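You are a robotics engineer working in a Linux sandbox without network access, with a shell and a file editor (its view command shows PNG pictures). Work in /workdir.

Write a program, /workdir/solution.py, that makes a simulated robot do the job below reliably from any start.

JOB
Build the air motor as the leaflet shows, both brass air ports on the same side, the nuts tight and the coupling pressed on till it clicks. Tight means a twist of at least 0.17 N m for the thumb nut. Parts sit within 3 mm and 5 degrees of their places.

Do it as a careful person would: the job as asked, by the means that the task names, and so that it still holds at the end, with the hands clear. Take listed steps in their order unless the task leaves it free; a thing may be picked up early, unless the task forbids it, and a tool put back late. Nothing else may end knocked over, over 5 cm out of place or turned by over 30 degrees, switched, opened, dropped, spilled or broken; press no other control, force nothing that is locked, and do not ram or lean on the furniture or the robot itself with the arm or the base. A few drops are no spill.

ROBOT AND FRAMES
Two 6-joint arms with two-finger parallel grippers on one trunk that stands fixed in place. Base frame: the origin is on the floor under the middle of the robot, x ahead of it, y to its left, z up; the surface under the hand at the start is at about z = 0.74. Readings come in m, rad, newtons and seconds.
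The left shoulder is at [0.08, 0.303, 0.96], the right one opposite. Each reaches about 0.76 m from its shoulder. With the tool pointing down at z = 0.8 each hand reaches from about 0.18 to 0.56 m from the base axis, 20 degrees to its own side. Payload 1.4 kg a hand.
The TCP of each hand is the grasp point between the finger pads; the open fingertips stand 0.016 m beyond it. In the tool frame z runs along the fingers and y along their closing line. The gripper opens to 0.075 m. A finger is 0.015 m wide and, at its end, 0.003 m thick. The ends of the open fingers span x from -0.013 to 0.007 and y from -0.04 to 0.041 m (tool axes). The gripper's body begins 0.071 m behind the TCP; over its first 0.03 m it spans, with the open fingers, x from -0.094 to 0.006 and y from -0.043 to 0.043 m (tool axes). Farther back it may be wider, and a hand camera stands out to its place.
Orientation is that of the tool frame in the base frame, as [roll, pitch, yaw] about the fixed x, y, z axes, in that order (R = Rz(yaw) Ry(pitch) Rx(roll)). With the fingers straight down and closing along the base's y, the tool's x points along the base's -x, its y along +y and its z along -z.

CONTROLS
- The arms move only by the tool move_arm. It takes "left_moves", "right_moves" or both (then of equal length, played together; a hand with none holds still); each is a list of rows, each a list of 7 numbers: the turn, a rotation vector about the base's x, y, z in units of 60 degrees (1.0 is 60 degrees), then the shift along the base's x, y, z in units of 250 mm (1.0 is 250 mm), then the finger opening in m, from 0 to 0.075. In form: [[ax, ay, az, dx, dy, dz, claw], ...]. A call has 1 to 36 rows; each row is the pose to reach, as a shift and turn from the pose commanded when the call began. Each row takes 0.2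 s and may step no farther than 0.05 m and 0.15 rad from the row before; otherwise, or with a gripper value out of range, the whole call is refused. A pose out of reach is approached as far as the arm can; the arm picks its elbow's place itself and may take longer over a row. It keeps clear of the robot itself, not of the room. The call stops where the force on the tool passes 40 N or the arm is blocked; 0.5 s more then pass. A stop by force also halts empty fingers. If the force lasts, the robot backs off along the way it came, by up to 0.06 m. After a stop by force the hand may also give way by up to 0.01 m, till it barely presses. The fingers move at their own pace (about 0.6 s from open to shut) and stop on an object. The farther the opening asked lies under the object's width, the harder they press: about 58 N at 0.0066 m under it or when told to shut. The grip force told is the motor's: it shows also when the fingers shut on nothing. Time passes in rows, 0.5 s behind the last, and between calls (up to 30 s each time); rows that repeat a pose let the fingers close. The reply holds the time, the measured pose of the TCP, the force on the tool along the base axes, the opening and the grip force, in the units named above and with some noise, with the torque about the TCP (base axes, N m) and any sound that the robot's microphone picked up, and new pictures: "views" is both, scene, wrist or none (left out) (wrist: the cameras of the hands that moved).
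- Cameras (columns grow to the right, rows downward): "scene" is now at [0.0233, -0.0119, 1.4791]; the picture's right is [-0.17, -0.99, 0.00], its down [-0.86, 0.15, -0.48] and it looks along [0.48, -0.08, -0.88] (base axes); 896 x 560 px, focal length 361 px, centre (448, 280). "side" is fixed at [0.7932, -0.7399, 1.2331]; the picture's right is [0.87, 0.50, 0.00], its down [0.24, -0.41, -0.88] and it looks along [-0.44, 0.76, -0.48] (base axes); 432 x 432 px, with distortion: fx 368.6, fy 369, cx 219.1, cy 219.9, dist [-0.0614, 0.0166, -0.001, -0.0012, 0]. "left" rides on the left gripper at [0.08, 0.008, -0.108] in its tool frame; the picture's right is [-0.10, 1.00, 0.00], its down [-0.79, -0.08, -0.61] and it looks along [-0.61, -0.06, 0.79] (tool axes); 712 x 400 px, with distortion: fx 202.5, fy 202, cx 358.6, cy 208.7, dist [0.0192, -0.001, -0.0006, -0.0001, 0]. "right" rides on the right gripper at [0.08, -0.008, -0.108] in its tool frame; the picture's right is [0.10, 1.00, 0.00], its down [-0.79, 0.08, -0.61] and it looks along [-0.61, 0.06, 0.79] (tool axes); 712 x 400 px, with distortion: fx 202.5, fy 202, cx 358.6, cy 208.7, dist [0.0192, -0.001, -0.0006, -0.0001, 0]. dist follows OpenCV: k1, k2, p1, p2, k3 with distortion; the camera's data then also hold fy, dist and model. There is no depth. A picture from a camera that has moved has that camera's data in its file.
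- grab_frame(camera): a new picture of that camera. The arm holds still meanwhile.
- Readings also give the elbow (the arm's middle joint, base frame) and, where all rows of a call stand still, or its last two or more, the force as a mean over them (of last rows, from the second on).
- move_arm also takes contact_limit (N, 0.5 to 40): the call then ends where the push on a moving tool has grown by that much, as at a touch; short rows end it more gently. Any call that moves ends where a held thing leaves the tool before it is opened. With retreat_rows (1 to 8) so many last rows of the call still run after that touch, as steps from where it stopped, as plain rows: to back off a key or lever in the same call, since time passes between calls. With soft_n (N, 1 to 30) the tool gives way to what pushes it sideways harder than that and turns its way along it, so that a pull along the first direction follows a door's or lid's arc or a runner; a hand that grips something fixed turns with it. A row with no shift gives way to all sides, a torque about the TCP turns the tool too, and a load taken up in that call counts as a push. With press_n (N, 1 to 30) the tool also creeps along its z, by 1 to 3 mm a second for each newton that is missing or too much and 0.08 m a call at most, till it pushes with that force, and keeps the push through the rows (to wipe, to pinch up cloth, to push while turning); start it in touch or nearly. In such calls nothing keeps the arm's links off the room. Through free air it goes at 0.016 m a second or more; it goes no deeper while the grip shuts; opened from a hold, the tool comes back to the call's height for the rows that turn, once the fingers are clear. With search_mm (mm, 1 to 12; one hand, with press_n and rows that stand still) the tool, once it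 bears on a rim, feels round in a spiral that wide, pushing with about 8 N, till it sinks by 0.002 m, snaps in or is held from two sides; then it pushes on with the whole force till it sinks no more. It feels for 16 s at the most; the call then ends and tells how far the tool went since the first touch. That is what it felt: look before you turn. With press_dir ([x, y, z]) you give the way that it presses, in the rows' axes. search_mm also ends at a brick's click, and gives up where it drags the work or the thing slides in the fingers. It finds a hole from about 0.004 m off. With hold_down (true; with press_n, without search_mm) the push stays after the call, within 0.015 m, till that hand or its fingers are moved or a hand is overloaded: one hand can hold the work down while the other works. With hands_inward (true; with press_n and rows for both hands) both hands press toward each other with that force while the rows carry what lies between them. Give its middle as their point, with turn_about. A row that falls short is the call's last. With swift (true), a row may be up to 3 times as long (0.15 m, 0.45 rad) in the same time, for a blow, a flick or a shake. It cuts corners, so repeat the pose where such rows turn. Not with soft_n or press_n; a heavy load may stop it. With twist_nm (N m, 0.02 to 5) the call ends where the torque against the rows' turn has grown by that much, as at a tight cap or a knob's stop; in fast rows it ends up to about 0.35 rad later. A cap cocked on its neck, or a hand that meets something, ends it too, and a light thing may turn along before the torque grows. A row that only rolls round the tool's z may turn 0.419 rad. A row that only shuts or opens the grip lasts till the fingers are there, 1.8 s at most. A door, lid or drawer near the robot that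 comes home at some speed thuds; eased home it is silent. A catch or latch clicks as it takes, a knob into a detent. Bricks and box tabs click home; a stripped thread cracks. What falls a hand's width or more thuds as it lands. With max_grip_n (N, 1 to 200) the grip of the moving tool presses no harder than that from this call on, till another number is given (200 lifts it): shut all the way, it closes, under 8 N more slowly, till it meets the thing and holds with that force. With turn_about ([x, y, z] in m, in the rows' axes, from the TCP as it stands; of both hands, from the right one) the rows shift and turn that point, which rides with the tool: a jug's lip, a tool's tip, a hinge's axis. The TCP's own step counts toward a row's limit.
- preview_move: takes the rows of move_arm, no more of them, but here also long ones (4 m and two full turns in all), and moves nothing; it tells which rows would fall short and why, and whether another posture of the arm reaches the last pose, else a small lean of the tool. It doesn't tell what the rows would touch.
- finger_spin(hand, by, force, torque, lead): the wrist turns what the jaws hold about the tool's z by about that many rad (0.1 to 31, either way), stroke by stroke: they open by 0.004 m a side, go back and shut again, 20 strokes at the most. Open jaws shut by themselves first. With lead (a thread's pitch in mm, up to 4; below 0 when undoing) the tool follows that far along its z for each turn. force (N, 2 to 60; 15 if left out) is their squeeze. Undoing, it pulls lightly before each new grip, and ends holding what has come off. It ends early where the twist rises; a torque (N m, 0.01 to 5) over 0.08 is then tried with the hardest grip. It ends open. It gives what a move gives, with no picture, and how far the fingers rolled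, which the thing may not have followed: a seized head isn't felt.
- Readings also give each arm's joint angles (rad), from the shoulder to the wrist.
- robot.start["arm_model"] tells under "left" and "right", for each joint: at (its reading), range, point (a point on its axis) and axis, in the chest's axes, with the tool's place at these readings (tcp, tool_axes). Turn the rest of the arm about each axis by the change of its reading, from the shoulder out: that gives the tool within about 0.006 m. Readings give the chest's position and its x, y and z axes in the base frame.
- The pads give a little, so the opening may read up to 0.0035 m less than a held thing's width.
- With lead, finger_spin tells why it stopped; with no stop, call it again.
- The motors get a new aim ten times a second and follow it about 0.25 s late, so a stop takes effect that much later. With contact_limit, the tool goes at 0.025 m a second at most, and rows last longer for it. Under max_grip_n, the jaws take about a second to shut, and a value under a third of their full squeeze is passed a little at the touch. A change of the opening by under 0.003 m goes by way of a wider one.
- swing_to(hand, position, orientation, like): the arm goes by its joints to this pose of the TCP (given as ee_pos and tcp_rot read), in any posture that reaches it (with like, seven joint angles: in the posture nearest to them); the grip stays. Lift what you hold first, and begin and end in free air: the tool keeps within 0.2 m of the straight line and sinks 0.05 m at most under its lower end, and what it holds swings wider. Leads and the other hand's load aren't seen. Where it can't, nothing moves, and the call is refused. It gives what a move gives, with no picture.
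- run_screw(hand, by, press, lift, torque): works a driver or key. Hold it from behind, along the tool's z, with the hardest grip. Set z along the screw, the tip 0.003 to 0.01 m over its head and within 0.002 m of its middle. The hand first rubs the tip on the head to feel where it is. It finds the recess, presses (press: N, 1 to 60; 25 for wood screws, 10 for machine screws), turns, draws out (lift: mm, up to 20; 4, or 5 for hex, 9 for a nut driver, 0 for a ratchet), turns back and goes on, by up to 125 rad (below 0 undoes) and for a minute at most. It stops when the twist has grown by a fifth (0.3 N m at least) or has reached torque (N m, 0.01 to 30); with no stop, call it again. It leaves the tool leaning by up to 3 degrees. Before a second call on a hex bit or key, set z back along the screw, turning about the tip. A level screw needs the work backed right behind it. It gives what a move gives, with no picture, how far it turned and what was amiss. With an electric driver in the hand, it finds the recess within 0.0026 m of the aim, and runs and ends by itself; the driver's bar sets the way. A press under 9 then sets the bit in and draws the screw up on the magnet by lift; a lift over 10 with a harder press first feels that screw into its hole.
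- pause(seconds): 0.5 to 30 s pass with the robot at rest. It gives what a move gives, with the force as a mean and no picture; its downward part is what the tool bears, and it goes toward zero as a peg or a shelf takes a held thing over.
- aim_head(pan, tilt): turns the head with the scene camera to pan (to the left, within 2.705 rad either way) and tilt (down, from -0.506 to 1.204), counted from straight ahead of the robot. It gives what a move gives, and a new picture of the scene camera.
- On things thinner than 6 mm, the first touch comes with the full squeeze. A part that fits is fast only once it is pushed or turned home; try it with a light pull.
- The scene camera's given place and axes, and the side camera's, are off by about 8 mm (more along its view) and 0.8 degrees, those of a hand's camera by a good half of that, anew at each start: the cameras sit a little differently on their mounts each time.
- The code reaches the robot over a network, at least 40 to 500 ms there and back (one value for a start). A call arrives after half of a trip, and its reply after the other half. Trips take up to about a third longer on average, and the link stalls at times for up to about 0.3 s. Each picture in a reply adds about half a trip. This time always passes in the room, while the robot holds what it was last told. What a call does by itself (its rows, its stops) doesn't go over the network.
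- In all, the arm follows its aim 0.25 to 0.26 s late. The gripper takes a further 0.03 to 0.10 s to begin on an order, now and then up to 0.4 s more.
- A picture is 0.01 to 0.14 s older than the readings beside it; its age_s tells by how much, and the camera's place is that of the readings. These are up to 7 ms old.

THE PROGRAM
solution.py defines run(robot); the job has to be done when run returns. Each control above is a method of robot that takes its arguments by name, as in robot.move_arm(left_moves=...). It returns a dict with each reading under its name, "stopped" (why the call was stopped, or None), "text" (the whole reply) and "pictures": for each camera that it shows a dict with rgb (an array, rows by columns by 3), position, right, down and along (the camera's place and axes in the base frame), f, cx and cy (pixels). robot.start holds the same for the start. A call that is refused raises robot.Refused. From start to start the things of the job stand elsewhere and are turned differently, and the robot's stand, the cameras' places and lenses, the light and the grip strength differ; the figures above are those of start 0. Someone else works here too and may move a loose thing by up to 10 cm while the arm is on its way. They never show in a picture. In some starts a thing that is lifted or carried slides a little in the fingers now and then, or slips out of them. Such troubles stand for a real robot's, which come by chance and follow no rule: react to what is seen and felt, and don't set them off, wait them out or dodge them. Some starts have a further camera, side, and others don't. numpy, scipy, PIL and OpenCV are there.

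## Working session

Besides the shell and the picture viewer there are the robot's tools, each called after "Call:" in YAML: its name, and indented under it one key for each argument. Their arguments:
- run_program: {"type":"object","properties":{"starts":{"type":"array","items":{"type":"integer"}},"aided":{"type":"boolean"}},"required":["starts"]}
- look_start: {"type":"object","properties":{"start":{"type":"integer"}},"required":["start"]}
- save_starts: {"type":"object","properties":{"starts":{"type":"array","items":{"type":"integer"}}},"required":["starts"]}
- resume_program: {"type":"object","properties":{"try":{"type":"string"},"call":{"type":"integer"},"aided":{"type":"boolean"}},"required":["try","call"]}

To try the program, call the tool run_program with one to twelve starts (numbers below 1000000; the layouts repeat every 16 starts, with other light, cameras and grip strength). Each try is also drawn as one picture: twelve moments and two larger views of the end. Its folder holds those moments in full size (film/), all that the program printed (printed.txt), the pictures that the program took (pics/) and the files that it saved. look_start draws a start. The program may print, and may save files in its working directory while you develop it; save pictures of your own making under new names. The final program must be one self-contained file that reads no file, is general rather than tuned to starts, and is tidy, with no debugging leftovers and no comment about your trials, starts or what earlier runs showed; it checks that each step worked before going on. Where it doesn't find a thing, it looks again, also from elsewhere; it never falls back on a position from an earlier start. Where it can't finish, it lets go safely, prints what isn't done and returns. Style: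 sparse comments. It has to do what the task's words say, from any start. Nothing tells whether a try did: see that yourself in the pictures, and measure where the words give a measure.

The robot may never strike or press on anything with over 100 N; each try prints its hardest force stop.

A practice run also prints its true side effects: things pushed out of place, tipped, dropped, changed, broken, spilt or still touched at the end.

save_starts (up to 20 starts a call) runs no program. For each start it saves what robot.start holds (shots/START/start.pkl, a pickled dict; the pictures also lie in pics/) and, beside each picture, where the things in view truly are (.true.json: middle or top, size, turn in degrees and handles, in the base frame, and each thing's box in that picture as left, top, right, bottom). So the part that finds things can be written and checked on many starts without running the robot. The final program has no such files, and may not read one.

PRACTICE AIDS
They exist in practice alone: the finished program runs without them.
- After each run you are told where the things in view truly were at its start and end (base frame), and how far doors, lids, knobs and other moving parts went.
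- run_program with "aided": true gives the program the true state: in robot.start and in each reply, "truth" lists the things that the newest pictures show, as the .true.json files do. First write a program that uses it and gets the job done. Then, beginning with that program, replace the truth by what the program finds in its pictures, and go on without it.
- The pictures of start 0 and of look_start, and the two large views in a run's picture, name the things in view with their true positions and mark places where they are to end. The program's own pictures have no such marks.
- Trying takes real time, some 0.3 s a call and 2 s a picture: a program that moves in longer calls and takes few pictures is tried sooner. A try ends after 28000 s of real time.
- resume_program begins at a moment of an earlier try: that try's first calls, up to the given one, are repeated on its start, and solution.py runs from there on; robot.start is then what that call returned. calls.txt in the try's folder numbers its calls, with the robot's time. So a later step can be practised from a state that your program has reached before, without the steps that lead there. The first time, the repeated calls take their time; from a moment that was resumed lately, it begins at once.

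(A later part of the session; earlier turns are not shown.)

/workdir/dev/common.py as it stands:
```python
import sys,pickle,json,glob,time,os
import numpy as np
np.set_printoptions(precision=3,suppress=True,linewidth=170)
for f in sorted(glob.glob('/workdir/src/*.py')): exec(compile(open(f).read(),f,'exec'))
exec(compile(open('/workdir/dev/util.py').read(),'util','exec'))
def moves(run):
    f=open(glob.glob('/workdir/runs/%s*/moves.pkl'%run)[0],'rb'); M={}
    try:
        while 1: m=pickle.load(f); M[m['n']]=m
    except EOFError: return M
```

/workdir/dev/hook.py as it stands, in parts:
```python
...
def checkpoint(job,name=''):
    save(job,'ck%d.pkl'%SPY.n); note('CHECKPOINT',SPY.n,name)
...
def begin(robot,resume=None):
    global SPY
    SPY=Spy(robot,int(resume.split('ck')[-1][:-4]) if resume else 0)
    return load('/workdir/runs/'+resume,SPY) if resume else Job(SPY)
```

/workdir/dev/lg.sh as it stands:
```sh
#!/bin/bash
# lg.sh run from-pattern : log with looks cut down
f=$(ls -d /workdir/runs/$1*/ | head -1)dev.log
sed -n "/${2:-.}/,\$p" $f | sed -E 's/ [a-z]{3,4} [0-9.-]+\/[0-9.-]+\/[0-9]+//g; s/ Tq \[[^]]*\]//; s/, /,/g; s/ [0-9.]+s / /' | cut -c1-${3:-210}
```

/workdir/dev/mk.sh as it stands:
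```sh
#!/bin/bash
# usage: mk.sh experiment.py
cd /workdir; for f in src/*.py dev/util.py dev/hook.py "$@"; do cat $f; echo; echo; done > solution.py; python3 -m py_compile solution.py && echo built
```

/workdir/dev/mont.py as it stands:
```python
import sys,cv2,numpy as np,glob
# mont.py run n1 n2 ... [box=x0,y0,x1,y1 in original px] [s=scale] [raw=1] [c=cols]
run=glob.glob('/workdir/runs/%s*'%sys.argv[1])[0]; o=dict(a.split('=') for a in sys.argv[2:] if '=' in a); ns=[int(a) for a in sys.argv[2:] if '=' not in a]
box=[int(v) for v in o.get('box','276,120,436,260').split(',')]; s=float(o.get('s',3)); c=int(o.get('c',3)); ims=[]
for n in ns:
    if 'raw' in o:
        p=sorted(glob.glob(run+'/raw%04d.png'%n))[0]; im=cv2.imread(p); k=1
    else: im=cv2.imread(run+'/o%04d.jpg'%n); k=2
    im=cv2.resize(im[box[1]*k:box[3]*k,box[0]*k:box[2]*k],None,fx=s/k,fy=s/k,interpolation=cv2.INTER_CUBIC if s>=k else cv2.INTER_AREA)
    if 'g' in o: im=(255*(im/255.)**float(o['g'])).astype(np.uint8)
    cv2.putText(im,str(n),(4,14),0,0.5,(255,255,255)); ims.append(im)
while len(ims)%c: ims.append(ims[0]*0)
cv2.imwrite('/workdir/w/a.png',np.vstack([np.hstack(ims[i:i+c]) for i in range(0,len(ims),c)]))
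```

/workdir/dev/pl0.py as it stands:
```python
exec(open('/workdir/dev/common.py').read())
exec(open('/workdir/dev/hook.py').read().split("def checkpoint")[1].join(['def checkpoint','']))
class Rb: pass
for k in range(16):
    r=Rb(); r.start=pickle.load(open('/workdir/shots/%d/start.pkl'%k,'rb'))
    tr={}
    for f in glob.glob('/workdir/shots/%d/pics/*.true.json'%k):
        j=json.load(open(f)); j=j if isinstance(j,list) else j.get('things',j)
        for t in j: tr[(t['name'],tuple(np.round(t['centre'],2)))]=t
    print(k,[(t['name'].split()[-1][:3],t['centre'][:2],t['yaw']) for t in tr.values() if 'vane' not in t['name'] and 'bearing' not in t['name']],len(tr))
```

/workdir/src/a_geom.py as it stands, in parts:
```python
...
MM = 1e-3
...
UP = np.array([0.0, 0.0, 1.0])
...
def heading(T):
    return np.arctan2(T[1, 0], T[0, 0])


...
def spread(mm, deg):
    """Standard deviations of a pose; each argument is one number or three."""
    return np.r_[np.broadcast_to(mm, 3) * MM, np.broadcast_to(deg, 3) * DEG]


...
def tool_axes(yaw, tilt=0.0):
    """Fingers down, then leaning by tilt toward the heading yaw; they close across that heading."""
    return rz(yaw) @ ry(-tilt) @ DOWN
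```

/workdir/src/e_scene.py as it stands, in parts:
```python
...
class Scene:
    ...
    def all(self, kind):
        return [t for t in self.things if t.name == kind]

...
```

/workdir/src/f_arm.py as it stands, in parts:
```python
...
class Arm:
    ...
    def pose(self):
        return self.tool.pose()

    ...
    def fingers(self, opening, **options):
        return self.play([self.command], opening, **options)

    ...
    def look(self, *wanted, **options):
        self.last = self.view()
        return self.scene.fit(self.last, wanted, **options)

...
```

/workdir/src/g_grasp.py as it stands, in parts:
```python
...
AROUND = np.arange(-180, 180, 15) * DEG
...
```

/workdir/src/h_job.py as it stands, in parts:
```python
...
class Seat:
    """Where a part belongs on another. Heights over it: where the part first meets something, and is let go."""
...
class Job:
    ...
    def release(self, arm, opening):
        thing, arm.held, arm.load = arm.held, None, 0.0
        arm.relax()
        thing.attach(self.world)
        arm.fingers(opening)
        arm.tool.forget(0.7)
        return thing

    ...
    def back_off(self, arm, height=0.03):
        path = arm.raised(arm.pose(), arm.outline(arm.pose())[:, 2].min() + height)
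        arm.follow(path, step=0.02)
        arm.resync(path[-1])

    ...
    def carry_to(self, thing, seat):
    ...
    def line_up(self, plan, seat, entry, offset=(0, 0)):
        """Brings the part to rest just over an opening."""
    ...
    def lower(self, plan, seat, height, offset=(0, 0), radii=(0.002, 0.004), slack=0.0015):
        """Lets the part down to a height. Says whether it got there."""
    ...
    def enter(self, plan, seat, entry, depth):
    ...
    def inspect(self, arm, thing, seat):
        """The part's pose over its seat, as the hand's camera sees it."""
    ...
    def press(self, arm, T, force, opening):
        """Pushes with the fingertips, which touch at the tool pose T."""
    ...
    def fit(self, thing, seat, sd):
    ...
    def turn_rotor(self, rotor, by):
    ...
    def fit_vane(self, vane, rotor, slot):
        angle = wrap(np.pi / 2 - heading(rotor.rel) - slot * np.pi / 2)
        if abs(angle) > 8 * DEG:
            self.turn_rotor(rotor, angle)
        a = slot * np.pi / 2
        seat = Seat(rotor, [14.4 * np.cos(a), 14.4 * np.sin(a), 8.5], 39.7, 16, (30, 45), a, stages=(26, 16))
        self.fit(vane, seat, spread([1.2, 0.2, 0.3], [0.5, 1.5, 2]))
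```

```bash
cd /workdir; python3 dev/pl0.py; ls runs; ls shots/0 shots/0/pics; cat shots/0/pics/*scene*.true.json | head -c 3500
```

```text
0 [('bas', [0.398, -0.231], 7.0), ('cyl', [0.491, -0.011], -147.0), ('rot', [0.643, 0.226], -76.0), ('pla', [0.235, -0.333], 13.0), ('nut', [0.624, -0.144], -10.0), ('nut', [0.628, -0.325], -129.0), ('cou', [0.392, -0.086], 109.0)] 13
1 [('bas', [0.563, 0.148], -137.0), ('cyl', [0.368, 0.055], -166.0), ('rot', [0.362, 0.214], 114.0), ('pla', [0.439, -0.362], 23.0), ('nut', [0.53, 0.041], -114.0), ('nut', [0.41, -0.084], -117.0), ('cou', [0.631, 0.292], 84.0)] 13
2 [('bas', [0.485, 0.132], -140.0), ('cyl', [0.543, 0.45], -132.0), ('rot', [0.581, 0.177], -74.0), ('pla', [0.333, 0.025], -19.0), ('nut', [0.632, 0.02], 140.0), ('nut', [0.351, -0.122], 20.0), ('cou', [0.607, 0.295], -59.0)] 13
3 [('bas', [0.469, 0.176], -123.0), ('cyl', [0.357, 0.1], 72.0), ('rot', [0.384, 0.301], 124.0), ('pla', [0.501, -0.305], -34.0), ('nut', [0.411, -0.13], 176.0), ('nut', [0.505, -0.138], -20.0), ('cou', [0.759, 0.297], 156.0)] 13
4 [('bas', [0.547, 0.023], 19.0), ('cyl', [0.367, 0.156], -72.0), ('rot', [0.381, 0.283], 139.0), ('pla', [0.427, -0.051], -164.0), ('nut', [0.436, -0.251], -169.0), ('nut', [0.267, -0.066], -32.0), ('cou', [0.41, 0.346], 3.0)] 13
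5 [('bas', [0.408, 0.246], 79.0), ('cyl', [0.303, 0.403], -7.0), ('rot', [0.26, 0.231], -134.0), ('pla', [0.334, 0.122], 117.0), ('nut', [0.575, 0.225], -76.0), ('nut', [0.604, 0.003], 15.0), ('cou', [0.587, 0.388], -66.0)] 13
6 [('bas', [0.691, 0.292], -123.0), ('cyl', [0.451, 0.045], -160.0), ('rot', [0.433, 0.223], 90.0), ('pla', [0.267, -0.016], 77.0), ('nut', [0.334, -0.184], 69.0), ('nut', [0.587, -0.335], -92.0), ('cou', [0.338, 0.042], -179.0)] 13
7 [('bas', [0.504, -0.004], -161.0), ('cyl', [0.542, 0.105], -1.0), ('rot', [0.362, 0.329], 73.0), ('pla', [0.409, -0.201], -102.0), ('nut', [0.477, -0.291], 66.0), ('nut', [0.617, -0.362], 103.0), ('cou', [0.686, 0.227], -179.0)] 13
8 [('bas', [0.423, 0.248], 56.0), ('cyl', [0.426, -0.067], -51.0), ('rot', [0.537, 0.116], -54.0), ('pla', [0.414, -0.292], -35.0), ('nut', [0.627, -0.122], -146.0), ('nut', [0.5, -0.207], -168.0), ('cou', [0.364, 0.063], 130.0)] 13
9 [('bas', [0.583, -0.276], 114.0), ('cyl', [0.368, -0.187], -91.0), ('rot', [0.589, 0.004], -167.0), ('pla', [0.437, -0.417], 158.0), ('nut', [0.257, -0.292], -161.0), ('nut', [0.464, -0.099], 123.0), ('cou', [0.423, 0.04], 1.0)] 13
10 [('bas', [0.415, 0.008], -118.0), ('cyl', [0.325, 0.196], -126.0), ('rot', [0.487, 0.294], -174.0), ('pla', [0.461, 0.124], -92.0), ('nut', [0.561, -0.199], -33.0), ('nut', [0.634, 0.186], -35.0), ('cou', [0.42, 0.217], 22.0), ('lea', [0.633, 0.397], -44.0)] 14
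11 [('bas', [0.386, -0.144], -15.0), ('cyl', [0.433, 0.088], -44.0), ('rot', [0.532, 0.09], 129.0), ('pla', [0.609, -0.336], 78.0), ('nut', [0.364, -0.392], -43.0), ('nut', [0.472, -0.001], -87.0), ('cou', [0.341, 0.37], 110.0)] 13
12 [('bas', [0.499, 0.009], -44.0), ('cyl', [0.289, 0.104], 127.0), ('rot', [0.39, 0.257], -169.0), ('pla', [0.421, -0.207], -56.0), ('nut', [0.587, -0.023], 18.0), ('nut', [0.584, -0.184], -39.0), ('cou', [0.397, 0.091], 20.0)] 13
13 [('bas', [0.522, 0.094], -121.0), ('cyl', [0.413, 0.268], -79.0), ('rot', [0.623, 0.336], 121.0), ('pla', [0.315, -0.152], -126.0), ('nut', [0.588, -0.206], 85.0), ('nut', [0.58, -0.113], 32.0), ('cou', [0.303, 0.168], 154.0)] 13
14 [('bas', [0.496, 0.078], 125.0), ('cyl', [0.322, 0.198], -87.0), ('rot', [0.427, 0.269], 119.0), ('pla', [0.345, 0.081], -9.0), ('nut', [0.434, -0.06], 4.0), ('nut', [0.453, -0.181], 11.0), ('cou', [0.617, 0.253], 119.0)] 13
15 [('bas', [0.503, 0.047], -1.0), ('cyl', [0.39, 0.286], 170.0), ('rot', [0.43, 0.401], -75.0), ('pla', [0.377, -0.01], -18.0), ('nut', [0.382, -0.079], -178.0), ('nut', [0.604, -0.136], 94.0), ('cou', [0.463, 0.218], 100.0)] 13
002_start0
003_start12
004_start12
005_start12
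006_start12
007_start12
008_start12
009_start1
009_start12
009_start2
010_start1
010_start2
011_start0
011_start12
011_start2
011_start9
012_start0
012_start11
012_start12
013_start0
014_start0
015_start12
016_start12
017_start12
018_start12
019_start12
020_start12
021_start12
shots/0:
pics
start.pkl

shots/0/pics:
000_left.json
000_left.png
000_left.true.json
000_right.json
000_right.png
000_right.true.json
000_scene.json
000_scene.png
000_scene.true.json
000_side.json
000_side.png
000_side.true.json
{"time_s": 0.0, "things": [{"name": "motor base", "centre": [0.398, -0.231, 0.781], "size": [0.08, 0.057, 0.082], "yaw": 7.0, "tilt": 0, "foot_top_z": [0.74, 0.822], "box": [500, 248, 524, 294]}, {"name": "motor cylinder", "centre": [0.491, -0.011, 0.76], "size": [0.08, 0.057, 0.04], "yaw": -147.0, "tilt": 0, "foot_top_z": [0.74, 0.78], "box": [401, 238, 426, 269]}, {"name": "slotted rotor", "centre": [0.643, 0.226, 0.779], "size": [0.036, 0.036, 0.077], "yaw": -76.0, "tilt": 0, "foot_top_z": [0.74, 0.817], "box": [301, 200, 321, 225]}, {"name": "end plate", "centre": [0.235, -0.333, 0.747], "size": [0.08, 0.054, 0.014], "yaw": 13.0, "tilt": 0, "foot_top_z": [0.74, 0.754], "box": [564, 320, 591, 355]}, {"name": "ball bearing", "centre": [0.525, 0.145, 0.77], "size": [0.026, 0.026, 0.008], "yaw": -90.0, "tilt": 0, "foot_top_z": [0.766, 0.774], "box": [340, 243, 351, 254]}, {"name": "ball bearing", "centre": [0.525, 0.095, 0.77], "size": [0.026, 0.026, 0.008], "yaw": -90.0, "tilt": 0, "foot_top_z": [0.766, 0.774], "box": [361, 241, 373, 251]}, {"name": "fibre vane", "centre": [0.52, -0.2, 0.765], "size": [0.011, 0.003, 0.039], "yaw": 0.0, "tilt": 0, "foot_top_z": [0.746, 0.785]}, {"name": "fibre vane", "centre": [0.52, -0.24, 0.765], "size": [0.011, 0.003, 0.039], "yaw": 0.0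, "tilt": 0, "foot_top_z": [0.746, 0.785]}, {"name": "fibre vane", "centre": [0.52, -0.28, 0.765], "size": [0.011, 0.003, 0.039], "yaw": 0.0, "tilt": 0, "foot_top_z": [0.746, 0.785]}, {"name": "fibre vane", "centre": [0.52, -0.32, 0.765], "size": [0.011, 0.003, 0.039], "yaw": 0.0, "tilt": 0, "foot_top_z": [0.746, 0.785]}, {"name": "thumb nut", "centre": [0.624, -0.144, 0.753], "size": [0.024, 0.024, 0.026], "yaw": -10.0, "tilt": 0, "foot_top_z": [0.74, 0.766], "box": [454, 200, 463, 212]}, {"name": "thumb nut", "centre": [0.628, -0.325, 0.753], "size": [0.024, 0.024, 0.026], "yaw": -129.0, "tilt": 0, "foot_top_z": [0.74, 0.766], "box": [521, 190, 531, 202]}, {"name": "drive coupling", "centre": [0.392, -0.086, 0.756], "size": [0.022, 0.022, 0.032], "yaw": 109.0, "tilt": 0, "foot_top_z": [0.74, 0.772], "box": [447, 281, 457, 294]}]}
```

View /workdir/start0/pics/000_scene.png

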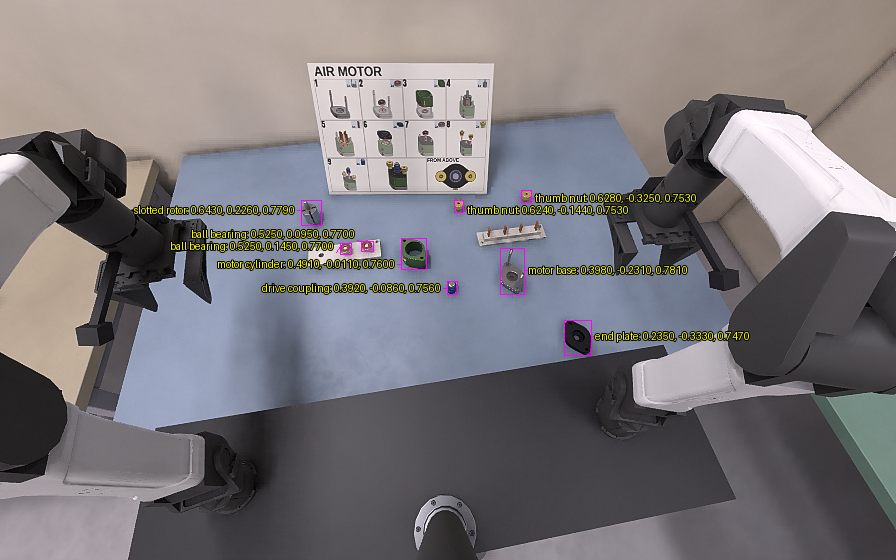

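```bash
cd /workdir; cat > dev/t11.py <<'EOF'
_tr=trunk_room
def trunk_room(side,T): return _tr(side,T)+0.003
def run(robot):
    job=begin(robot,'021_start12/ck205.pkl'); sc=job.scene; base=job.base; rotor=sc.all('rotor')[0]
    for i,v in enumerate(sc.all('vane')):
        if i>=2: job.fit_vane(v,rotor,(1-i)%4); checkpoint(job,'vane')
    job.turn_rotor(rotor,np.pi/2); job.turn_rotor(rotor,np.pi/2); checkpoint(job,'turned')
    job.fit(sc.all('plate')[0],Seat(base,[0,0,56],28.5,stages=(20,12,4,0)),spread([0.4,0.4,0.2],[0.3,0.3,0.7])); checkpoint(job,'plate')
    b=[t for t in sc.all('bearing') if t not in job.built][0]
    job.fit(b,Seat(base,[0,0,62],22.5,3.5,headings=AROUND,stages=(11,3.5)),spread(0.2,0.3)); checkpoint(job,'bearing2')
EOF
dev/mk.sh dev/t11.py
```

```text
built
```

Call:
resume_program:
  try: "021_start12"
  call: 205
  aided: true

```text
start 12: the program crashed; ended at 624 s after 178 calls; force stops 0; side effects: vm lid is still touched; vm bearing0 is still touched; picture: runs/022_start12/film.png
truly, at the start (base frame, m): motor base middle [0.499, 0.009, 0.781], turned -44.0 degrees; motor cylinder middle [0.289, 0.104, 0.76], turned 127.0 degrees; slotted rotor middle [0.39, 0.257, 0.779], turned -169.0 degrees; end plate middle [0.421, -0.207, 0.747], turned -56.0 degrees; ball bearing middle [0.525, 0.195, 0.77], turned -90.0 degrees; ball bearing middle [0.525, 0.146, 0.77], turned -91.0 degrees; fibre vane middle [0.52, -0.15, 0.765], turned 0.0 degrees; fibre vane middle [0.52, -0.19, 0.765], turned 0.0 degrees; fibre vane middle [0.52, -0.23, 0.765], turned 0.0 degrees; fibre vane middle [0.52, -0.27, 0.765], turned 0.0 degrees; thumb nut middle [0.587, -0.023, 0.753], turned 18.0 degrees; thumb nut middle [0.584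, -0.184, 0.753], turned -39.0 degrees; drive coupling middle [0.397, 0.091, 0.756], turned 20.0 degrees
truly, at the end (base frame, m): motor base middle [0.281, -0.039, 0.781], turned 129.0 degrees; motor cylinder middle [0.281, -0.039, 0.776], turned 129.0 degrees; slotted rotor middle [0.281, -0.04, 0.786], turned -142.0 degrees; end plate middle [0.28, -0.04, 0.803], turned -51.0 degrees; ball bearing middle [0.281, -0.041, 0.813], turned -36.0 degrees; fibre vane middle [0.289, -0.051, 0.775], turned 124.0 degrees; fibre vane middle [0.27, -0.049, 0.775], turned 34.0 degrees; fibre vane middle [0.273, -0.03, 0.775], turned -56.0 degrees; fibre vane middle [0.291, -0.033, 0.775], turned -146.0 degrees; thumb nut middle [0.587, -0.023, 0.753], turned 18.0 degrees; thumb nut middle [0.584, -0.184, 0.753], turned -39.0 degrees; drive coupling middle [0.397, 0.091, 0.756], turned 20.0 degrees
Traceback (most recent call last):
  File "solution.py", line 1549, in run
    job.fit(b,Seat(base,[0,0,62],22.5,3.5,headings=AROUND,stages=(11,3.5)),spread(0.2,0.3)); checkpoint(job,'bearing2')
    ~~~~~~~^^^^^^^^^^^^^^^^^^^^^^^^^^^^^^^^^^^^^^^^^^^^^^^^^^^^^^^^^^^^^^^^^^^^^^^^^^^^^^^^
  File "solution.py", line 1402, in fit
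    raise Trouble("the %s sticks" % thing.name)
<run_path>.Trouble: the bearing sticks
```

```bash
cd /workdir; dev/lg.sh 022 . 190
```

```text
 205    0.0 TURN 91.45360520742508 left [279.6,-40.5,826.9] yaw 127.7 lean 179.9
 208  333.7   look l roto* 0.83/0.49/2  | drot [-0.9,0.2,-0.5,0.0,-0.2,0.1] Ero[-0.2,-0.2,0.4] z7-84 y-0
 211  337.6   look l roto* 0.79/0.33/2  | drot [0.1,-0.1,-0.0,0.0,-0.1,0.0] Ero[-0.2,-0.2,0.3] z7-84 y-0
 213  341.1   at grip [-0.0,-0.0,-0.2]
 214  342.1   relaxed [1.0,-0.0,0.4]
 215  342.1   look l roto* 0.74/0.24/1  | drot [0.5,-0.2,-0.1,0.0,-0.1,-0.1] Ero[-0.1,-0.2,0.3] z7-84 y-0
 217  348.0   turned 90.84686543113243 read-cmd [0.1,-0.5,0.0] F [0.2,-2.5,0.5] gap 0.0089
 221  351.6   look l cyli* 0.74/0.57/0 roto* 0.77/0.23/1 base* 0.59/0.12/1 vane* 0.80/0.20/2 MISS bearing vane | drot [0.5,-1.0,-0.0,0.3,0.3,-1.0] Ero[-0.4,0.4,0.3] z7-84 y-1 Eba[-0.0,-0.1,0
 221  351.6   rotor [-0.1,0.5,7.6] yaw 178.3 lean 0.3
 221  351.6 PLAN vane right 2.33 [514.0,-230.0,789.9] yaw 180.0 lean 150.0 [263.5,-53.2,816.1] yaw -142.5 lean 150.0
 224  360.7   look r vane* 0.95/0.60/0  | dvan [0.0,-0.4,-0.9,0.8,-0.0,-0.1] Eva[-0.1,-0.1,0.5] z6-45 y-0
 227  364.3   look r vane* 0.95/0.57/2  | dvan [0.3,-0.7,0.2,-0.1,0.0,0.1] Eva[-0.1,-0.2,0.5] z6-45 y0
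 229  367.7   at grip [-0.2,-0.1,0.1]
 230  368.8   relaxed [-0.1,-0.5,-0.3]
 231  368.8   look r vane* 0.96/0.54/0  | dvan [0.3,-0.3,0.0,-0.1,0.0,0.0] Eva[-0.0,-0.2,0.5] z6-45 y0
 232  370.8 closed 0.0019 [0.3,-1.1,-0.4]
 233  372.3   lifted vane [0.7,0.0,3.4] read-cmd [-0.7,-0.0,-3.5] F [0.5,0.6,0.0] gap 0.0019
 234  372.3   look r vane* 0.98/0.57/0  | dvan [0.2,-0.1,0.0,-0.0,-0.1,0.0] Eva[0.4,0.2,-0.0] z27-66 y0
 236  376.3   look r cyli* 0.93/0.73/1 base* 0.85/0.03/0 roto* 0.88/0.30/1 vane* 0.96/0.49/0 vane* 0.69/0.11/0 MISS bearing vane | dvan [0.1,0.0,0.0,0.1,-0.1,0.0] Eva[-0.1,0.7,0.9] z95-134 y
 236  376.3 CHECKPOINT 236 held
 240  381.5   look r cyli* 0.93/0.77/0 base* 0.84/0.05/0 roto* 0.91/0.21/0 vane* 0.92/0.67/0 vane* 0.85/0.08/0 MISS bearing vane | dvan [0.0,0.0,-0.0,0.0,0.0,0.0] Eva[-0.1,0.0,0.3] z60-99 y-
 242  385.3   lined up [-0.2,0.5,-0.7] read-cmd [0.7,0.8,1.5] F [0.7,-0.1,0.5] gap 0.0019
 243  387.2   lower vane 33.7 [-0.2,-0.3,33.5] read-cmd [0.5,0.6,0.9] F [0.0,-0.6,1.7] gap 0.0019
 244  388.9   lower vane 26.0 [0.0,0.2,26.7] read-cmd [0.3,1.1,1.8] F [0.7,-0.8,0.2] gap 0.0019
 245  390.7   lower vane 16.0 [0.3,0.3,16.0] read-cmd [0.5,1.4,1.1] F [-0.3,0.7,0.4] gap 0.0019
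 249  394.9   look r cyli* 0.93/0.76/0 base* 0.85/0.04/0 roto* 0.89/0.26/0 vane* 0.82/0.16/1 vane* 0.90/0.08/0 MISS bearing vane | dvan [0.4,0.4,2.2,-0.8,0.4,0.1] Eva[0.3,1.0,3.0] z16-55 y0 
 249  394.9 INSPECT vane True [-0.2,-0.0,2.2] yaw -179.9 lean 0.9
 249  394.9 CHECKPOINT 249 vane
 249  394.9 TURN 91.20602955395688 left [279.6,-40.8,826.8] yaw 127.9 lean 179.8
 252  405.6   look l roto* 0.85/0.49/0  | drot [0.4,0.9,-0.1,-0.1,-0.1,-0.1] Ero[-0.2,0.4,0.4] z7-84 y-1
 255  409.3   look l roto* 0.77/0.32/1  | drot [-0.0,0.2,-0.1,-0.1,-0.0,-0.2] Ero[-0.2,0.4,0.4] z7-84 y-1
 257  412.8   at grip [-0.2,0.1,-0.3]
 258  413.9   relaxed [0.2,-0.0,-0.8]
 259  413.9   look l roto* 0.77/0.26/0  | drot [0.1,-0.1,0.1,0.0,-0.1,-0.2] Ero[-0.2,0.4,0.4] z7-84 y-2
 261  419.7   turned 90.63930418583116 read-cmd [-1.3,-1.1,-0.1] F [0.6,-0.7,-0.2] gap 0.0089
 265  423.4   look l cyli* 0.74/0.57/0 roto* 0.81/0.24/2 base* 0.58/0.11/1 vane* 0.77/0.17/1 vane* 0.65/0.19/1 MISS bearing vane | drot [-1.0,0.3,-0.4,-0.1,-0.2,-0.9] Ero[-0.7,0.7,0.3] z7-84
 265  423.4   rotor [-0.1,0.5,7.7] yaw -92.1 lean 0.1
 265  423.4 PLAN vane right 2.43 [514.0,-270.0,789.9] yaw 180.0 lean 150.0 [263.0,-52.8,816.0] yaw -142.7 lean 149.9
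 268  432.4   look r vane* 0.95/0.61/0  | dvan [-0.2,-0.6,-0.5,0.9,-0.1,-0.1] Eva[-0.1,-0.3,0.5] z6-45 y-0
 271  435.9   look r vane* 0.95/0.58/0  | dvan [0.4,-0.5,-0.2,-0.2,0.0,-0.0] Eva[-0.1,-0.3,0.5] z6-45 y0
 273  439.2   at grip [0.1,-0.3,0.2]
 274  440.3   relaxed [0.5,-0.3,0.2]
 275  440.3   look r vane* 0.95/0.54/0  | dvan [-0.4,-0.1,-0.4,-0.2,0.1,0.1] Eva[-0.1,-0.4,0.5] z6-45 y0
 276  442.1 closed 0.0017 [-1.2,-0.6,-0.8]
 277  443.6   lifted vane [1.4,-0.2,3.9] read-cmd [-1.4,0.3,-4.0] F [-0.5,0.1,-1.6] gap 0.0017
 278  443.6   look r vane* 0.97/0.58/1  | dvan [0.5,0.1,0.1,0.2,-0.3,-0.0] Eva[-0.9,-0.3,0.4] z27-66 t1 y0
 280  447.9   look r cyli* 0.92/0.73/1 base* 0.83/0.03/0 roto* 0.88/0.30/1 vane* 0.96/0.50/0 vane* 0.81/0.10/1 MISS bearing vane vane | dvan [0.0,0.1,-0.0,0.1,0.0,0.0] Eva[-0.7,0.2,0.9] z95-
 280  447.9 CHECKPOINT 280 held
 284  453.3   look r cyli* 0.92/0.76/0 base* 0.84/0.04/0 roto* 0.88/0.22/1 vane* 0.82/0.71/0 vane* 0.86/0.08/0 vane* 0.53/0.07/0 MISS bearing vane | dvan [0.1,0.0,0.1,-0.0,-0.1,0.0] Eva[-0.2
 286  457.4   lined up [0.4,-0.5,-0.2] read-cmd [0.6,0.9,1.1] F [-0.2,-0.4,1.5] gap 0.0017
 287  459.1   lower vane 33.7 [0.5,-0.1,33.4] read-cmd [1.3,0.9,0.7] F [-0.1,0.0,0.7] gap 0.0017
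 288  460.8   lower vane 26.0 [-0.5,-0.1,25.4] read-cmd [0.5,0.4,0.4] F [-0.1,-0.4,0.5] gap 0.0017
 289  462.6   lower vane 16.0 [-0.3,-0.2,17.5] read-cmd [0.8,0.4,2.5] F [-0.7,-0.1,2.5] gap 0.0017
 290  467.6   wiggle 2.0 [-2.3,-0.6,12.9] read-cmd [2.4,2.8,1.3] F [0.6,0.2,0.9] gap 0.0017
 294  471.2   look r cyli* 0.94/0.76/1 base* 0.84/0.05/2 roto* 0.86/0.24/0 vane* 0.84/0.08/0 vane* 0.70/0.06/0 vane* 0.81/0.16/1 MISS bearing vane | dvan [0.4,-0.2,2.6,-1.0,0.2,-0.2] Eva[-0.
 294  471.2 INSPECT vane True [-0.2,-0.0,2.2] yaw -179.9 lean 1.1
 294  471.2 CHECKPOINT 294 vane
 294  471.2 TURN 90.0 left [279.1,-40.5,826.8] yaw 127.5 lean 179.8
 297  482.1   look l roto* 0.87/0.50/2  | drot [0.7,-0.0,-0.1,-0.0,0.1,-0.3] Ero[-0.5,-0.3,0.3] z7-84 y-2
 300  485.9   look l roto* 0.81/0.32/1  | drot [-0.1,-0.2,0.0,-0.1,0.0,-0.4] Ero[-0.5,-0.3,0.3] z7-84 y-2
 302  489.4   at grip [0.8,-0.5,-0.1]
 303  490.5   relaxed [1.0,-0.8,-0.5]
 304  490.5   look l roto* 0.78/0.24/1  | drot [-0.3,-0.0,-0.1,-0.0,0.1,-0.2] Ero[-0.5,-0.3,0.3] z7-84 y-2
 306  496.2   turned 89.56573076563288 read-cmd [-0.4,0.1,0.1] F [0.3,-0.4,0.8] gap 0.0089
 310  499.9   look l cyli* 0.71/0.57/1 roto* 0.83/0.28/2 base* 0.59/0.13/0 vane* 0.72/0.19/2 vane* 0.66/0.16/0 vane* 0.77/0.42/1 MISS bearing vane | drot [0.1,0.9,-0.3,0.2,0.4,0.4] Ero[-0.9,
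 310  499.9   rotor [-0.0,0.3,7.6] yaw -2.4 lean 0.5
 310  499.9 TURN 90.0 left [279.0,-39.4,826.7] yaw 126.6 lean 179.4
 312  506.4   look l roto* 0.85/0.48/2  | drot [0.1,0.3,0.0,0.1,-0.0,-0.4] Ero[-0.6,0.3,0.3] z7-84 y-3
 315  510.1   look l roto* 0.79/0.31/2  | drot [-0.3,-0.6,-0.2,0.1,0.0,-0.1] Ero[-0.6,0.3,0.3] z7-84 y-3
 317  513.6   at grip [0.4,0.2,0.0]
 318  514.7   relaxed [0.7,0.3,0.0]
 319  514.7   look l roto* 0.75/0.23/1  | drot [-0.2,-0.2,0.2,0.0,0.1,-0.1] Ero[-0.5,0.3,0.3] z7-84 y-3
 321  520.5   turned 89.3078262644305 read-cmd [0.5,-0.6,0.2] F [1.7,-1.7,0.9] gap 0.0092
 325  524.1   look l cyli* 0.74/0.57/0 roto* 0.80/0.27/3 base* 0.59/0.12/1 vane* 0.85/0.14/1 vane* 0.71/0.19/1 vane* 0.54/0.33/1 MISS bearing vane | drot [0.2,0.4,-0.3,-0.6,0.1,0.1] Ero[-1.1
 325  524.1   rotor [-0.3,0.3,7.6] yaw 86.2 lean 0.3
 325  524.1 CHECKPOINT 325 turned
 325  524.1 PLAN plate right 0.92 [420.8,-207.5,758.5] yaw 154.4 lean 180.0 [279.7,-39.8,814.6] yaw 159.2 lean 180.0
 328  533.4   look r plat* 0.87/0.94/1  | dpla [-0.3,-1.0,-0.7,-0.1,0.1,-0.1] Epl[-0.2,-0.5,0.0] z0-14 y0
 331  536.8   look r plat* 0.84/0.89/1  | dpla [0.5,0.2,0.1,0.1,-0.0,-0.1] Epl[-0.2,-0.5,0.0] z0-14 y0
 333  540.1   at grip [0.3,-0.3,-0.0]
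 334  541.1   relaxed [0.5,-0.9,-0.1]
 335  541.1   look r plat* 0.82/0.77/2  | dpla [-0.4,-0.2,-0.2,-0.1,0.0,0.1] Epl[-0.2,-0.5,0.0] z0-14 y0
 336  543.4 closed 0.0534 [-0.4,-0.7,-0.4]
 337  545.1   lifted plate [-1.2,-0.8,3.0] read-cmd [-1.8,-0.7,-7.8] F [1.5,-0.3,-3.0] gap 0.0534
 338  545.1   look r plat* 0.75/0.78/1  | dpla [0.2,0.2,-0.0,0.2,-0.4,0.0] Epl[-0.6,-0.8,0.5] z21-35 y0
 340  549.8   look r plat* 0.78/0.72/0 cyli* 0.74/0.23/1 base* 0.74/0.02/0 vane* 0.63/0.14/0 roto* 0.76/0.01/0 MISS bearing vane vane vane | dpla [0.0,0.0,-0.1,0.0,-0.0,-0.0] Epl[-0.1,0.3,0.
 340  549.8 CHECKPOINT 340 held
 344  555.1   look r plat* 0.75/0.74/0 cyli* 0.71/0.22/0 base* 0.79/0.01/0 roto* 0.74/-0.01/0 MISS bearing vane vane vane vane | dpla [0.0,0.0,-0.0,0.0,-0.0,-0.0] Epl[-0.2,0.3,0.6] z88-103 t
 346  559.0   lined up [0.3,-0.1,0.6] read-cmd [-0.8,-1.1,-3.9] F [-1.3,-0.5,-2.5] gap 0.0534
 347  560.5   lower plate 25.5 [-0.1,0.9,26.7] read-cmd [-0.1,-0.7,-2.4] F [0.8,0.2,-1.8] gap 0.0534
 348  562.2   lower plate 20.0 [0.0,0.3,20.4] read-cmd [-0.6,-1.1,-3.1] F [-0.6,0.1,-1.6] gap 0.0534
 349  564.1   lower plate 12.0 [0.2,0.1,12.2] read-cmd [-0.7,-1.5,-3.3] F [0.5,0.3,-1.9] gap 0.0534
 350  566.0   lower plate 4.0 [-0.1,0.5,4.4] read-cmd [-0.6,-1.0,-3.0] F [0.2,-0.1,-1.4] gap 0.0534
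 351  567.7   lower plate 0.0 [0.2,0.4,0.6] read-cmd [-0.5,-1.4,-2.8] F [0.6,1.7,-1.7] gap 0.0534
 352  569.0   home [-0.3,0.4,0.7] read-cmd [1.9,5.6,6.1] F [-0.3,-0.1,3.5] gap 0.0534
 357  573.9   look r plat* 0.82/0.83/1 cyli* 0.70/0.02/1 base* 0.79/0.06/4 roto* 0.92/0.03/0 MISS bearing vane vane vane vane | dpla [0.4,-0.1,0.1,0.4,-0.6,0.1] Epl[-0.2,-0.6,0.5] z56-70 y0 
 357  573.9 INSPECT plate True [-0.3,-0.2,0.4] yaw 180.0 lean 0.8
 357  573.9 CHECKPOINT 357 plate
 357  573.9 PLAN bearing left 1.46 [523.5,195.7,786.5] yaw 165.0 lean 170.0 [278.4,-41.5,826.1] yaw -140.7 lean 170.0
 360  583.9   look l bear* 0.72/0.54/0  | dbea [-0.0,0.3,0.8,0.1,-0.0,0.0] Ebe[-0.1,0.3,0.1] z26-34
 363  587.4   look l bear* 0.72/0.49/1  | dbea [0.3,-0.2,-0.0,-0.0,-0.0,-0.0] Ebe[-0.1,0.3,0.1] z26-34
 365  590.8   at grip [-0.4,-0.2,1.0]
 366  591.9   relaxed [-0.2,-0.2,1.4]
 367  591.9   look l bear* 0.68/0.46/0  | dbea [-0.2,0.1,0.1,0.0,-0.0,0.0] Ebe[-0.1,0.3,0.1] z26-34
 368  593.6 closed 0.0247 [0.4,0.7,1.8]
 369  595.1   lifted bearing [1.4,-0.7,4.8] read-cmd [-1.8,0.8,-5.5] F [0.5,-0.7,-0.3] gap 0.0247
 370  595.1   look l bear* 0.80/0.44/0  | dbea [-0.0,0.0,-0.1,-0.1,-0.0,-0.0] Ebe[0.2,0.6,0.1] z46-54 t1
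 372  599.2   look l plat* 0.79/0.81/1 bear* 0.81/0.40/0 cyli* 0.76/0.29/1 base* 0.64/0.05/1 roto* 0.91/0.01/0 MISS bearing vane vane vane vane | dbea [0.0,-0.0,-0.0,-0.1,-0.0,-0.0] Ebe[-1.2
 372  599.2 CHECKPOINT 372 held
 376  604.5   look l plat* 0.81/0.77/0 bear* 0.80/0.41/0 cyli* 0.78/0.32/1 base* 0.68/0.05/1 roto* 0.82/-0.00/0 MISS bearing vane vane vane vane | dbea [-0.0,-0.0,-0.0,-0.2,0.0,-0.0] Ebe[-0.
 378  608.6   lined up [0.8,-0.4,1.5] read-cmd [-1.1,0.5,0.6] F [-0.5,2.3,-0.6] gap 0.0247
 379  610.1   lower bearing 19.5 [0.3,-0.1,20.2] read-cmd [-0.6,0.1,2.1] F [0.6,0.5,0.2] gap 0.0247
 380  611.9   lower bearing 11.0 [0.4,-0.5,11.4] read-cmd [-0.7,-0.2,1.8] F [0.1,-0.4,0.5] gap 0.0247
 381  613.9   lower bearing 3.5 [0.9,-0.2,7.1] read-cmd [-0.1,-0.3,5.0] F [0.6,-0.1,3.5] gap 0.0247
 382  618.8   wiggle 2.0 [0.7,-0.2,6.9] read-cmd [1.1,-3.2,7.9] F [-1.0,0.2,2.6] gap 0.0247
 383  623.8   wiggle 4.0 [0.6,-0.3,6.9] read-cmd [1.0,-3.3,7.9] F [0.3,1.2,2.7] gap 0.0247
```

```bash
cd /workdir; python3 dev/mont.py 022_start12 344 357 376 box=276,130,436,270 s=3.5 c=3 raw=1; ls runs/022_start12/film | tail -4
```

```text
08_478s.png
09_534s.png
10_592s.png
11_624s.png
```

View /workdir/w/a.png

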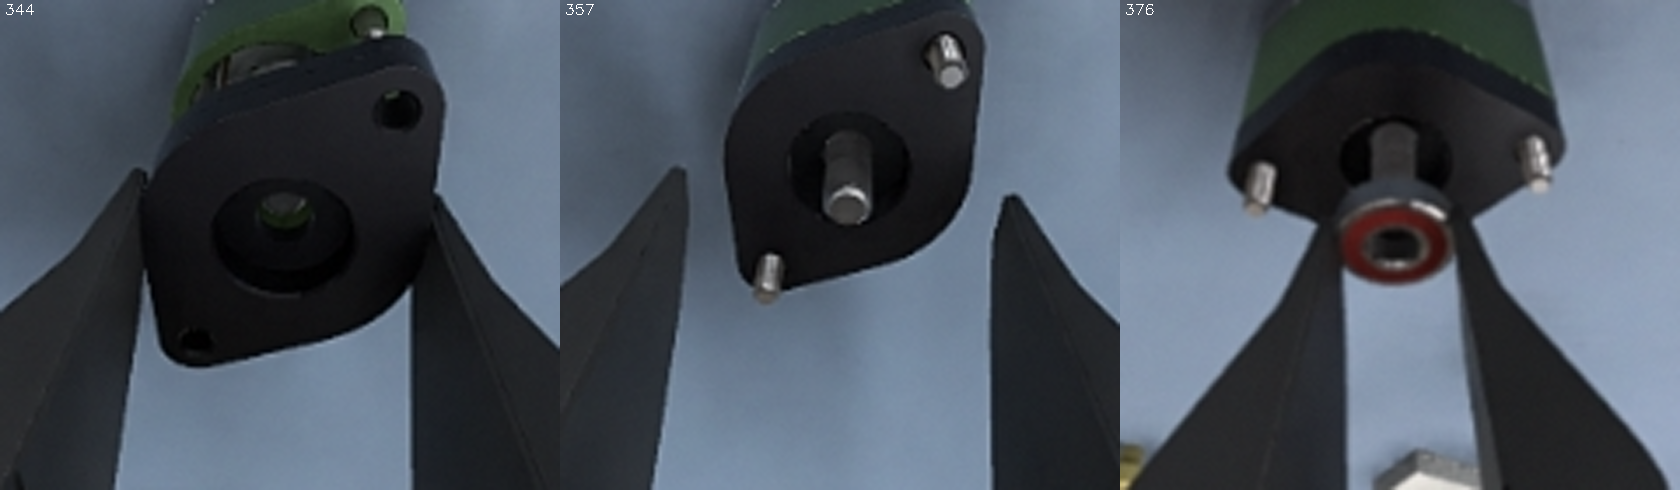

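```bash
cd /workdir; cat > dev/t12.py <<'EOF'
_tr=trunk_room
def trunk_room(side,T): return _tr(side,T)+0.003
def run(robot):
    job=begin(robot,'022_start12/ck372.pkl'); sc=job.scene; base=job.base; rotor=sc.all('rotor')[0]; self=job
    plan=job.plan; arm=plan.arm; thing=plan.thing
    seat=Seat(base,[0,0,62],22.5,3.5)
    self.enter(plan,seat,seat.entry,0.006)
    self.lower(plan,seat,0.0095,radii=())
    self.release(arm,plan.grip.narrow); self.back_off(arm,0.03); self.seat(thing,seat,plan.turn,spread(0.2,0.3))
    T=self.inspect(arm,thing,seat)
    R=tool_axes(heading(arm.pose())+np.pi)
    for f in(5,15):
        self.press(arm,pose(R,seat.pose()[:3,3]+UP*0.024),f,0.016)
        self.back_off(arm,0.03); arm.fingers(0.04); self.inspect(arm,thing,seat)
    checkpoint(job,'bearing2')
    nut=sc.all('nut')[0]; seat=Seat(base,[32,0,70],12,0,(0,0))
    plan=self.carry_to(nut,seat); arm=plan.arm
    self.line_up(plan,seat,0.012)
    for h in (9,6,3,0):
        if not self.lower(plan,seat,h*MM,radii=(0.002,)): break
    arm.look(nut,*job.built)
    job.plan=plan; checkpoint(job,'nut on')
EOF
dev/mk.sh dev/t12.py
```

```text
built
```

Call:
resume_program:
  try: "022_start12"
  call: 372
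  aided: true

```text
start 12: the program ran to its end; ended at 715 s after 77 calls; force stops 0; side effects: vm nut0 is still touched; picture: runs/023_start12/film.png
truly, at the start (base frame, m): motor base middle [0.499, 0.009, 0.781], turned -44.0 degrees; motor cylinder middle [0.289, 0.104, 0.76], turned 127.0 degrees; slotted rotor middle [0.39, 0.257, 0.779], turned -169.0 degrees; end plate middle [0.421, -0.207, 0.747], turned -56.0 degrees; ball bearing middle [0.525, 0.195, 0.77], turned -90.0 degrees; ball bearing middle [0.525, 0.146, 0.77], turned -91.0 degrees; fibre vane middle [0.52, -0.15, 0.765], turned 0.0 degrees; fibre vane middle [0.52, -0.19, 0.765], turned 0.0 degrees; fibre vane middle [0.52, -0.23, 0.765], turned 0.0 degrees; fibre vane middle [0.52, -0.27, 0.765], turned 0.0 degrees; thumb nut middle [0.587, -0.023, 0.753], turned 18.0 degrees; thumb nut middle [0.584, -0.184, 0.753], turned -39.0 degrees; drive coupling middle [0.397, 0.091, 0.756], turned 20.0 degrees
truly, at the end (base frame, m): motor base middle [0.28, -0.038, 0.781], turned 132.0 degrees; motor cylinder middle [0.28, -0.038, 0.776], turned 132.0 degrees; slotted rotor middle [0.279, -0.039, 0.786], turned -139.0 degrees; end plate middle [0.279, -0.039, 0.803], turned -48.0 degrees; ball bearing middle [0.279, -0.039, 0.806], turned -37.0 degrees; fibre vane middle [0.27, -0.029, 0.775], turned -52.0 degrees; fibre vane middle [0.289, -0.031, 0.776], turned -142.0 degrees; thumb nut middle [0.257, -0.016, 0.829], turned -36.0 degrees; thumb nut middle [0.584, -0.184, 0.753], turned -39.0 degrees; drive coupling middle [0.397, 0.091, 0.756], turned 20.0 degrees
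```

```bash
cd /workdir; dev/lg.sh 023 . 250 | sed -E 's/ MISS bearing( vane)*//'
```

```text
 376  602.6   look l plat* 0.79/0.77/1 bear* 0.76/0.41/19 cyli* 0.78/0.32/1 base* 0.64/0.05/1 roto* 0.84/0.01/0 | dbea [0.0,0.1,0.0,0.3,-0.0,0.0] Ebe[-0.9,-0.4,-0.2] z88-96 Eba[-0.4,-0.3,0.1] z0-82 y0
 378  606.8   lined up [0.2,-0.6,0.3] read-cmd [-1.0,0.9,0.9] F [-1.0,1.8,0.9] gap 0.0248
 379  608.5   lower bearing 16.5 [0.1,-0.2,17.8] read-cmd [-0.9,0.3,2.3] F [-1.6,1.5,0.5] gap 0.0248
 380  610.4   lower bearing 9.5 [0.3,-0.2,9.4] read-cmd [-0.8,0.3,0.9] F [0.4,0.0,0.5] gap 0.0248
 384  614.0   look l plat* 0.75/0.75/0 bear* 0.69/0.45/6 cyli* 0.75/0.30/1 base* 0.61/0.04/2 roto* 0.69/0.07/0 | dbea [-0.1,0.5,7.0,1.0,0.2,-0.1] Ebe[-1.5,0.1,1.3] z68-77 t3 Eba[-0.4,0.1,0.1] z0-82 y0
 384  614.0 INSPECT bearing True [-0.1,-0.1,7.2] yaw -165.0 lean 1.0
 387  619.6   press 0.0 [0.3,0.6,-0.9] read-cmd [-0.7,-0.7,3.3] F [-0.4,1.2,1.5] gap 0.0155
 388  620.8   press 2.5 [-0.2,0.1,-0.4] read-cmd [0.9,-4.8,9.4] F [-2.9,3.9,4.4] gap 0.0155
 389  622.1   press 5.0 [0.6,0.4,-0.4] read-cmd [1.3,-9.7,15.9] F [2.1,-3.3,6.3] gap 0.0155
 393  626.0   look l plat* 0.86/0.72/0 bear* 0.73/0.52/3 cyli* 0.68/0.15/1 base* 0.65/0.07/1 roto* 0.85/0.07/0 | dbea [0.2,-0.7,-5.9,1.4,-0.2,-0.1] Ebe[-0.5,-0.3,1.6] z62-70 Eba[-0.3,-0.2,0.1] z0-82 y0
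 393  626.0 INSPECT bearing True [-0.1,-0.0,1.5] yaw -165.0 lean 2.4
 396  631.7   press 0.0 [0.1,0.6,-0.9] read-cmd [-0.7,-0.8,2.8] F [0.5,-1.6,1.5] gap 0.0156
 397  633.0   press 7.5 [-0.3,-0.2,0.1] read-cmd [3.4,-13.9,21.3] F [-0.6,-0.3,9.0] gap 0.0155
 398  634.2   press 15.0 [-0.3,-0.8,0.7] read-cmd [7.6,-28.0,39.0] F [0.2,-1.4,15.7] gap 0.0155
 402  638.4   look l plat* 0.83/0.73/1 bear* 0.79/0.49/0 cyli* 0.62/0.14/1 base* 0.58/0.06/1 roto* 0.84/0.07/0 | dbea [-0.2,-0.6,-0.1,0.9,-0.5,0.1] Ebe[-1.1,-0.4,1.5] z62-70 Eba[-0.8,-0.2,0.1] z0-82 y0
 402  638.4 INSPECT bearing True [-0.0,0.0,1.4] yaw -165.0 lean 3.3
 402  638.4 CHECKPOINT 402 bearing2
 402  638.4 RELAY nut left 1.73 [581.5,-20.0,770.1] yaw 153.0 lean 142.0 [240.0,106.7,770.1] yaw 90.0 lean 142.0
 404  644.8   look l nut* 0.84/0.84/1  | dnut [0.9,0.3,0.6,-0.1,-0.1,0.0] Enu[0.5,-0.0,-0.0] z0-26
 407  648.6   look l nut* 0.85/0.83/1  | dnut [0.3,0.2,0.5,-0.0,-0.0,-0.0] Enu[0.5,0.0,-0.0] z0-26
 409  652.1   at grip [0.6,-0.2,1.0]
 410  653.2   relaxed [0.8,0.5,0.6]
 411  653.2   look l nut* 0.86/0.83/3  | dnut [-0.4,-0.4,0.1,0.0,0.0,-0.0] Enu[0.5,0.0,-0.0] z0-26
 412  656.2 closed 0.0227 [1.0,-0.2,1.8]
 413  657.6   lifted nut [2.9,-1.8,9.1] read-cmd [-4.0,2.4,-11.7] F [1.7,-0.3,-1.6] gap 0.0227
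 414  657.6   look l nut* 0.88/0.82/0  | dnut [-0.1,0.0,0.1,0.2,0.2,-0.0] Enu[0.3,0.0,0.5] z15-42 t1
 416  662.3   look l nut* 0.89/0.81/0  | dnut [-0.0,0.0,0.0,0.0,0.0,0.0] Enu[-0.1,-0.1,-0.2] z17-43 t1
 419  667.2   set down [0.5,0.2,-0.2] read-cmd [-1.9,-0.1,0.8] F [-2.0,1.1,4.2] gap 0.0227
 423  670.9   look l nut* 0.84/0.83/0  | dnut [0.7,0.0,0.1,0.1,-0.1,-0.1] Enu[-0.4,0.4,-0.0] z0-26
 423  670.9 PLAN nut left 0.81 [238.6,99.4,771.0] yaw 120.2 lean 180.0 [258.8,-15.4,841.0] yaw 129.3 lean 180.0
 425  675.5   look l nut* 0.76/0.82/0  | dnut [0.4,-0.2,0.1,0.0,-0.1,-0.1] Enu[-0.3,0.4,-0.0] z0-26
 428  679.2   look l nut* 0.82/0.84/1  | dnut [0.1,0.4,-0.1,0.0,-0.0,0.0] Enu[-0.3,0.5,0.0] z0-26
 430  682.7   at grip [-0.1,0.6,-0.3]
 431  683.8   relaxed [0.2,0.9,-0.1]
 432  683.8   look l nut* 0.81/0.84/1  | dnut [-0.0,0.1,-0.2,0.0,-0.0,0.0] Enu[-0.4,0.6,-0.0] z0-26
 433  686.5 closed 0.022 [-0.0,1.1,-0.2]
 434  688.0   lifted nut [0.7,-0.6,2.6] read-cmd [-1.0,0.9,-3.0] F [0.8,0.9,-0.2] gap 0.0220
 435  688.0   look l nut* 0.82/0.83/0  | dnut [0.2,-0.1,-0.1,-0.1,-0.2,0.0] Enu[-0.5,0.9,0.3] z22-48
 437  691.4   look l plat* 0.80/0.30/0 nut* 0.86/0.93/0 cyli* 0.54/0.10/0 base* 0.70/0.04/1 rotor vane vane vane vane bearing | dnut [0.0,0.0,-0.0,-0.0,-0.1,0.0] Enu[-1.1,-0.4,0.5] z102-128 t1 Eba[-0.7,-0.3,0.1] z0-82 y0
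 437  691.4 CHECKPOINT 437 held
 441  696.7   look l plat* 0.81/0.30/0 nut* 0.83/0.94/0 cyli* 0.61/0.11/1 base* 0.66/0.02/0 rotor vane vane vane vane bearing | dnut [-0.0,0.0,0.1,-0.0,-0.1,0.0] Enu[-0.7,0.5,0.6] z86-112 Eba[-0.7,-0.4,0.1] z0-82 y0
 443  700.9   lined up [0.4,-0.3,1.0] read-cmd [-0.5,1.5,-0.9] F [-0.5,2.3,-0.4] gap 0.0220
 444  702.4   lower nut 9.0 [0.7,-0.1,10.9] read-cmd [0.2,1.0,1.5] F [-1.1,0.6,-0.4] gap 0.0220
 445  707.3   wiggle 2.0 [-1.7,-0.3,6.2] read-cmd [-0.8,0.1,0.6] F [-0.4,0.4,0.5] gap 0.0220
 446  708.6   lower nut 6.0 [-1.5,-0.4,6.3] read-cmd [-1.6,1.8,-0.0] F [-0.7,-0.9,0.1] gap 0.0220
 447  710.0   lower nut 3.0 [-1.5,-0.5,6.2] read-cmd [-1.6,1.8,2.9] F [-0.1,-1.0,2.0] gap 0.0220
 448  715.0   wiggle 2.0 [-1.5,-0.7,6.0] read-cmd [-0.9,-0.2,6.4] F [1.2,-0.1,3.2] gap 0.0220
 449  715.0   look l nut* 0.83/0.93/0 plat* 0.66/0.29/3 cyli* 0.53/0.14/0 base* 0.53/0.01/1 bear* 0.81/0.08/0 roto* 0.80/0.02/3 | dnut [-0.0,0.0,0.0,-0.0,-0.1,0.0] Enu[0.4,0.3,0.4] z76-102 Eba[0.2,-1.3,0.1] z0-82 y-3
 449  715.0 CHECKPOINT 449 nut on
```

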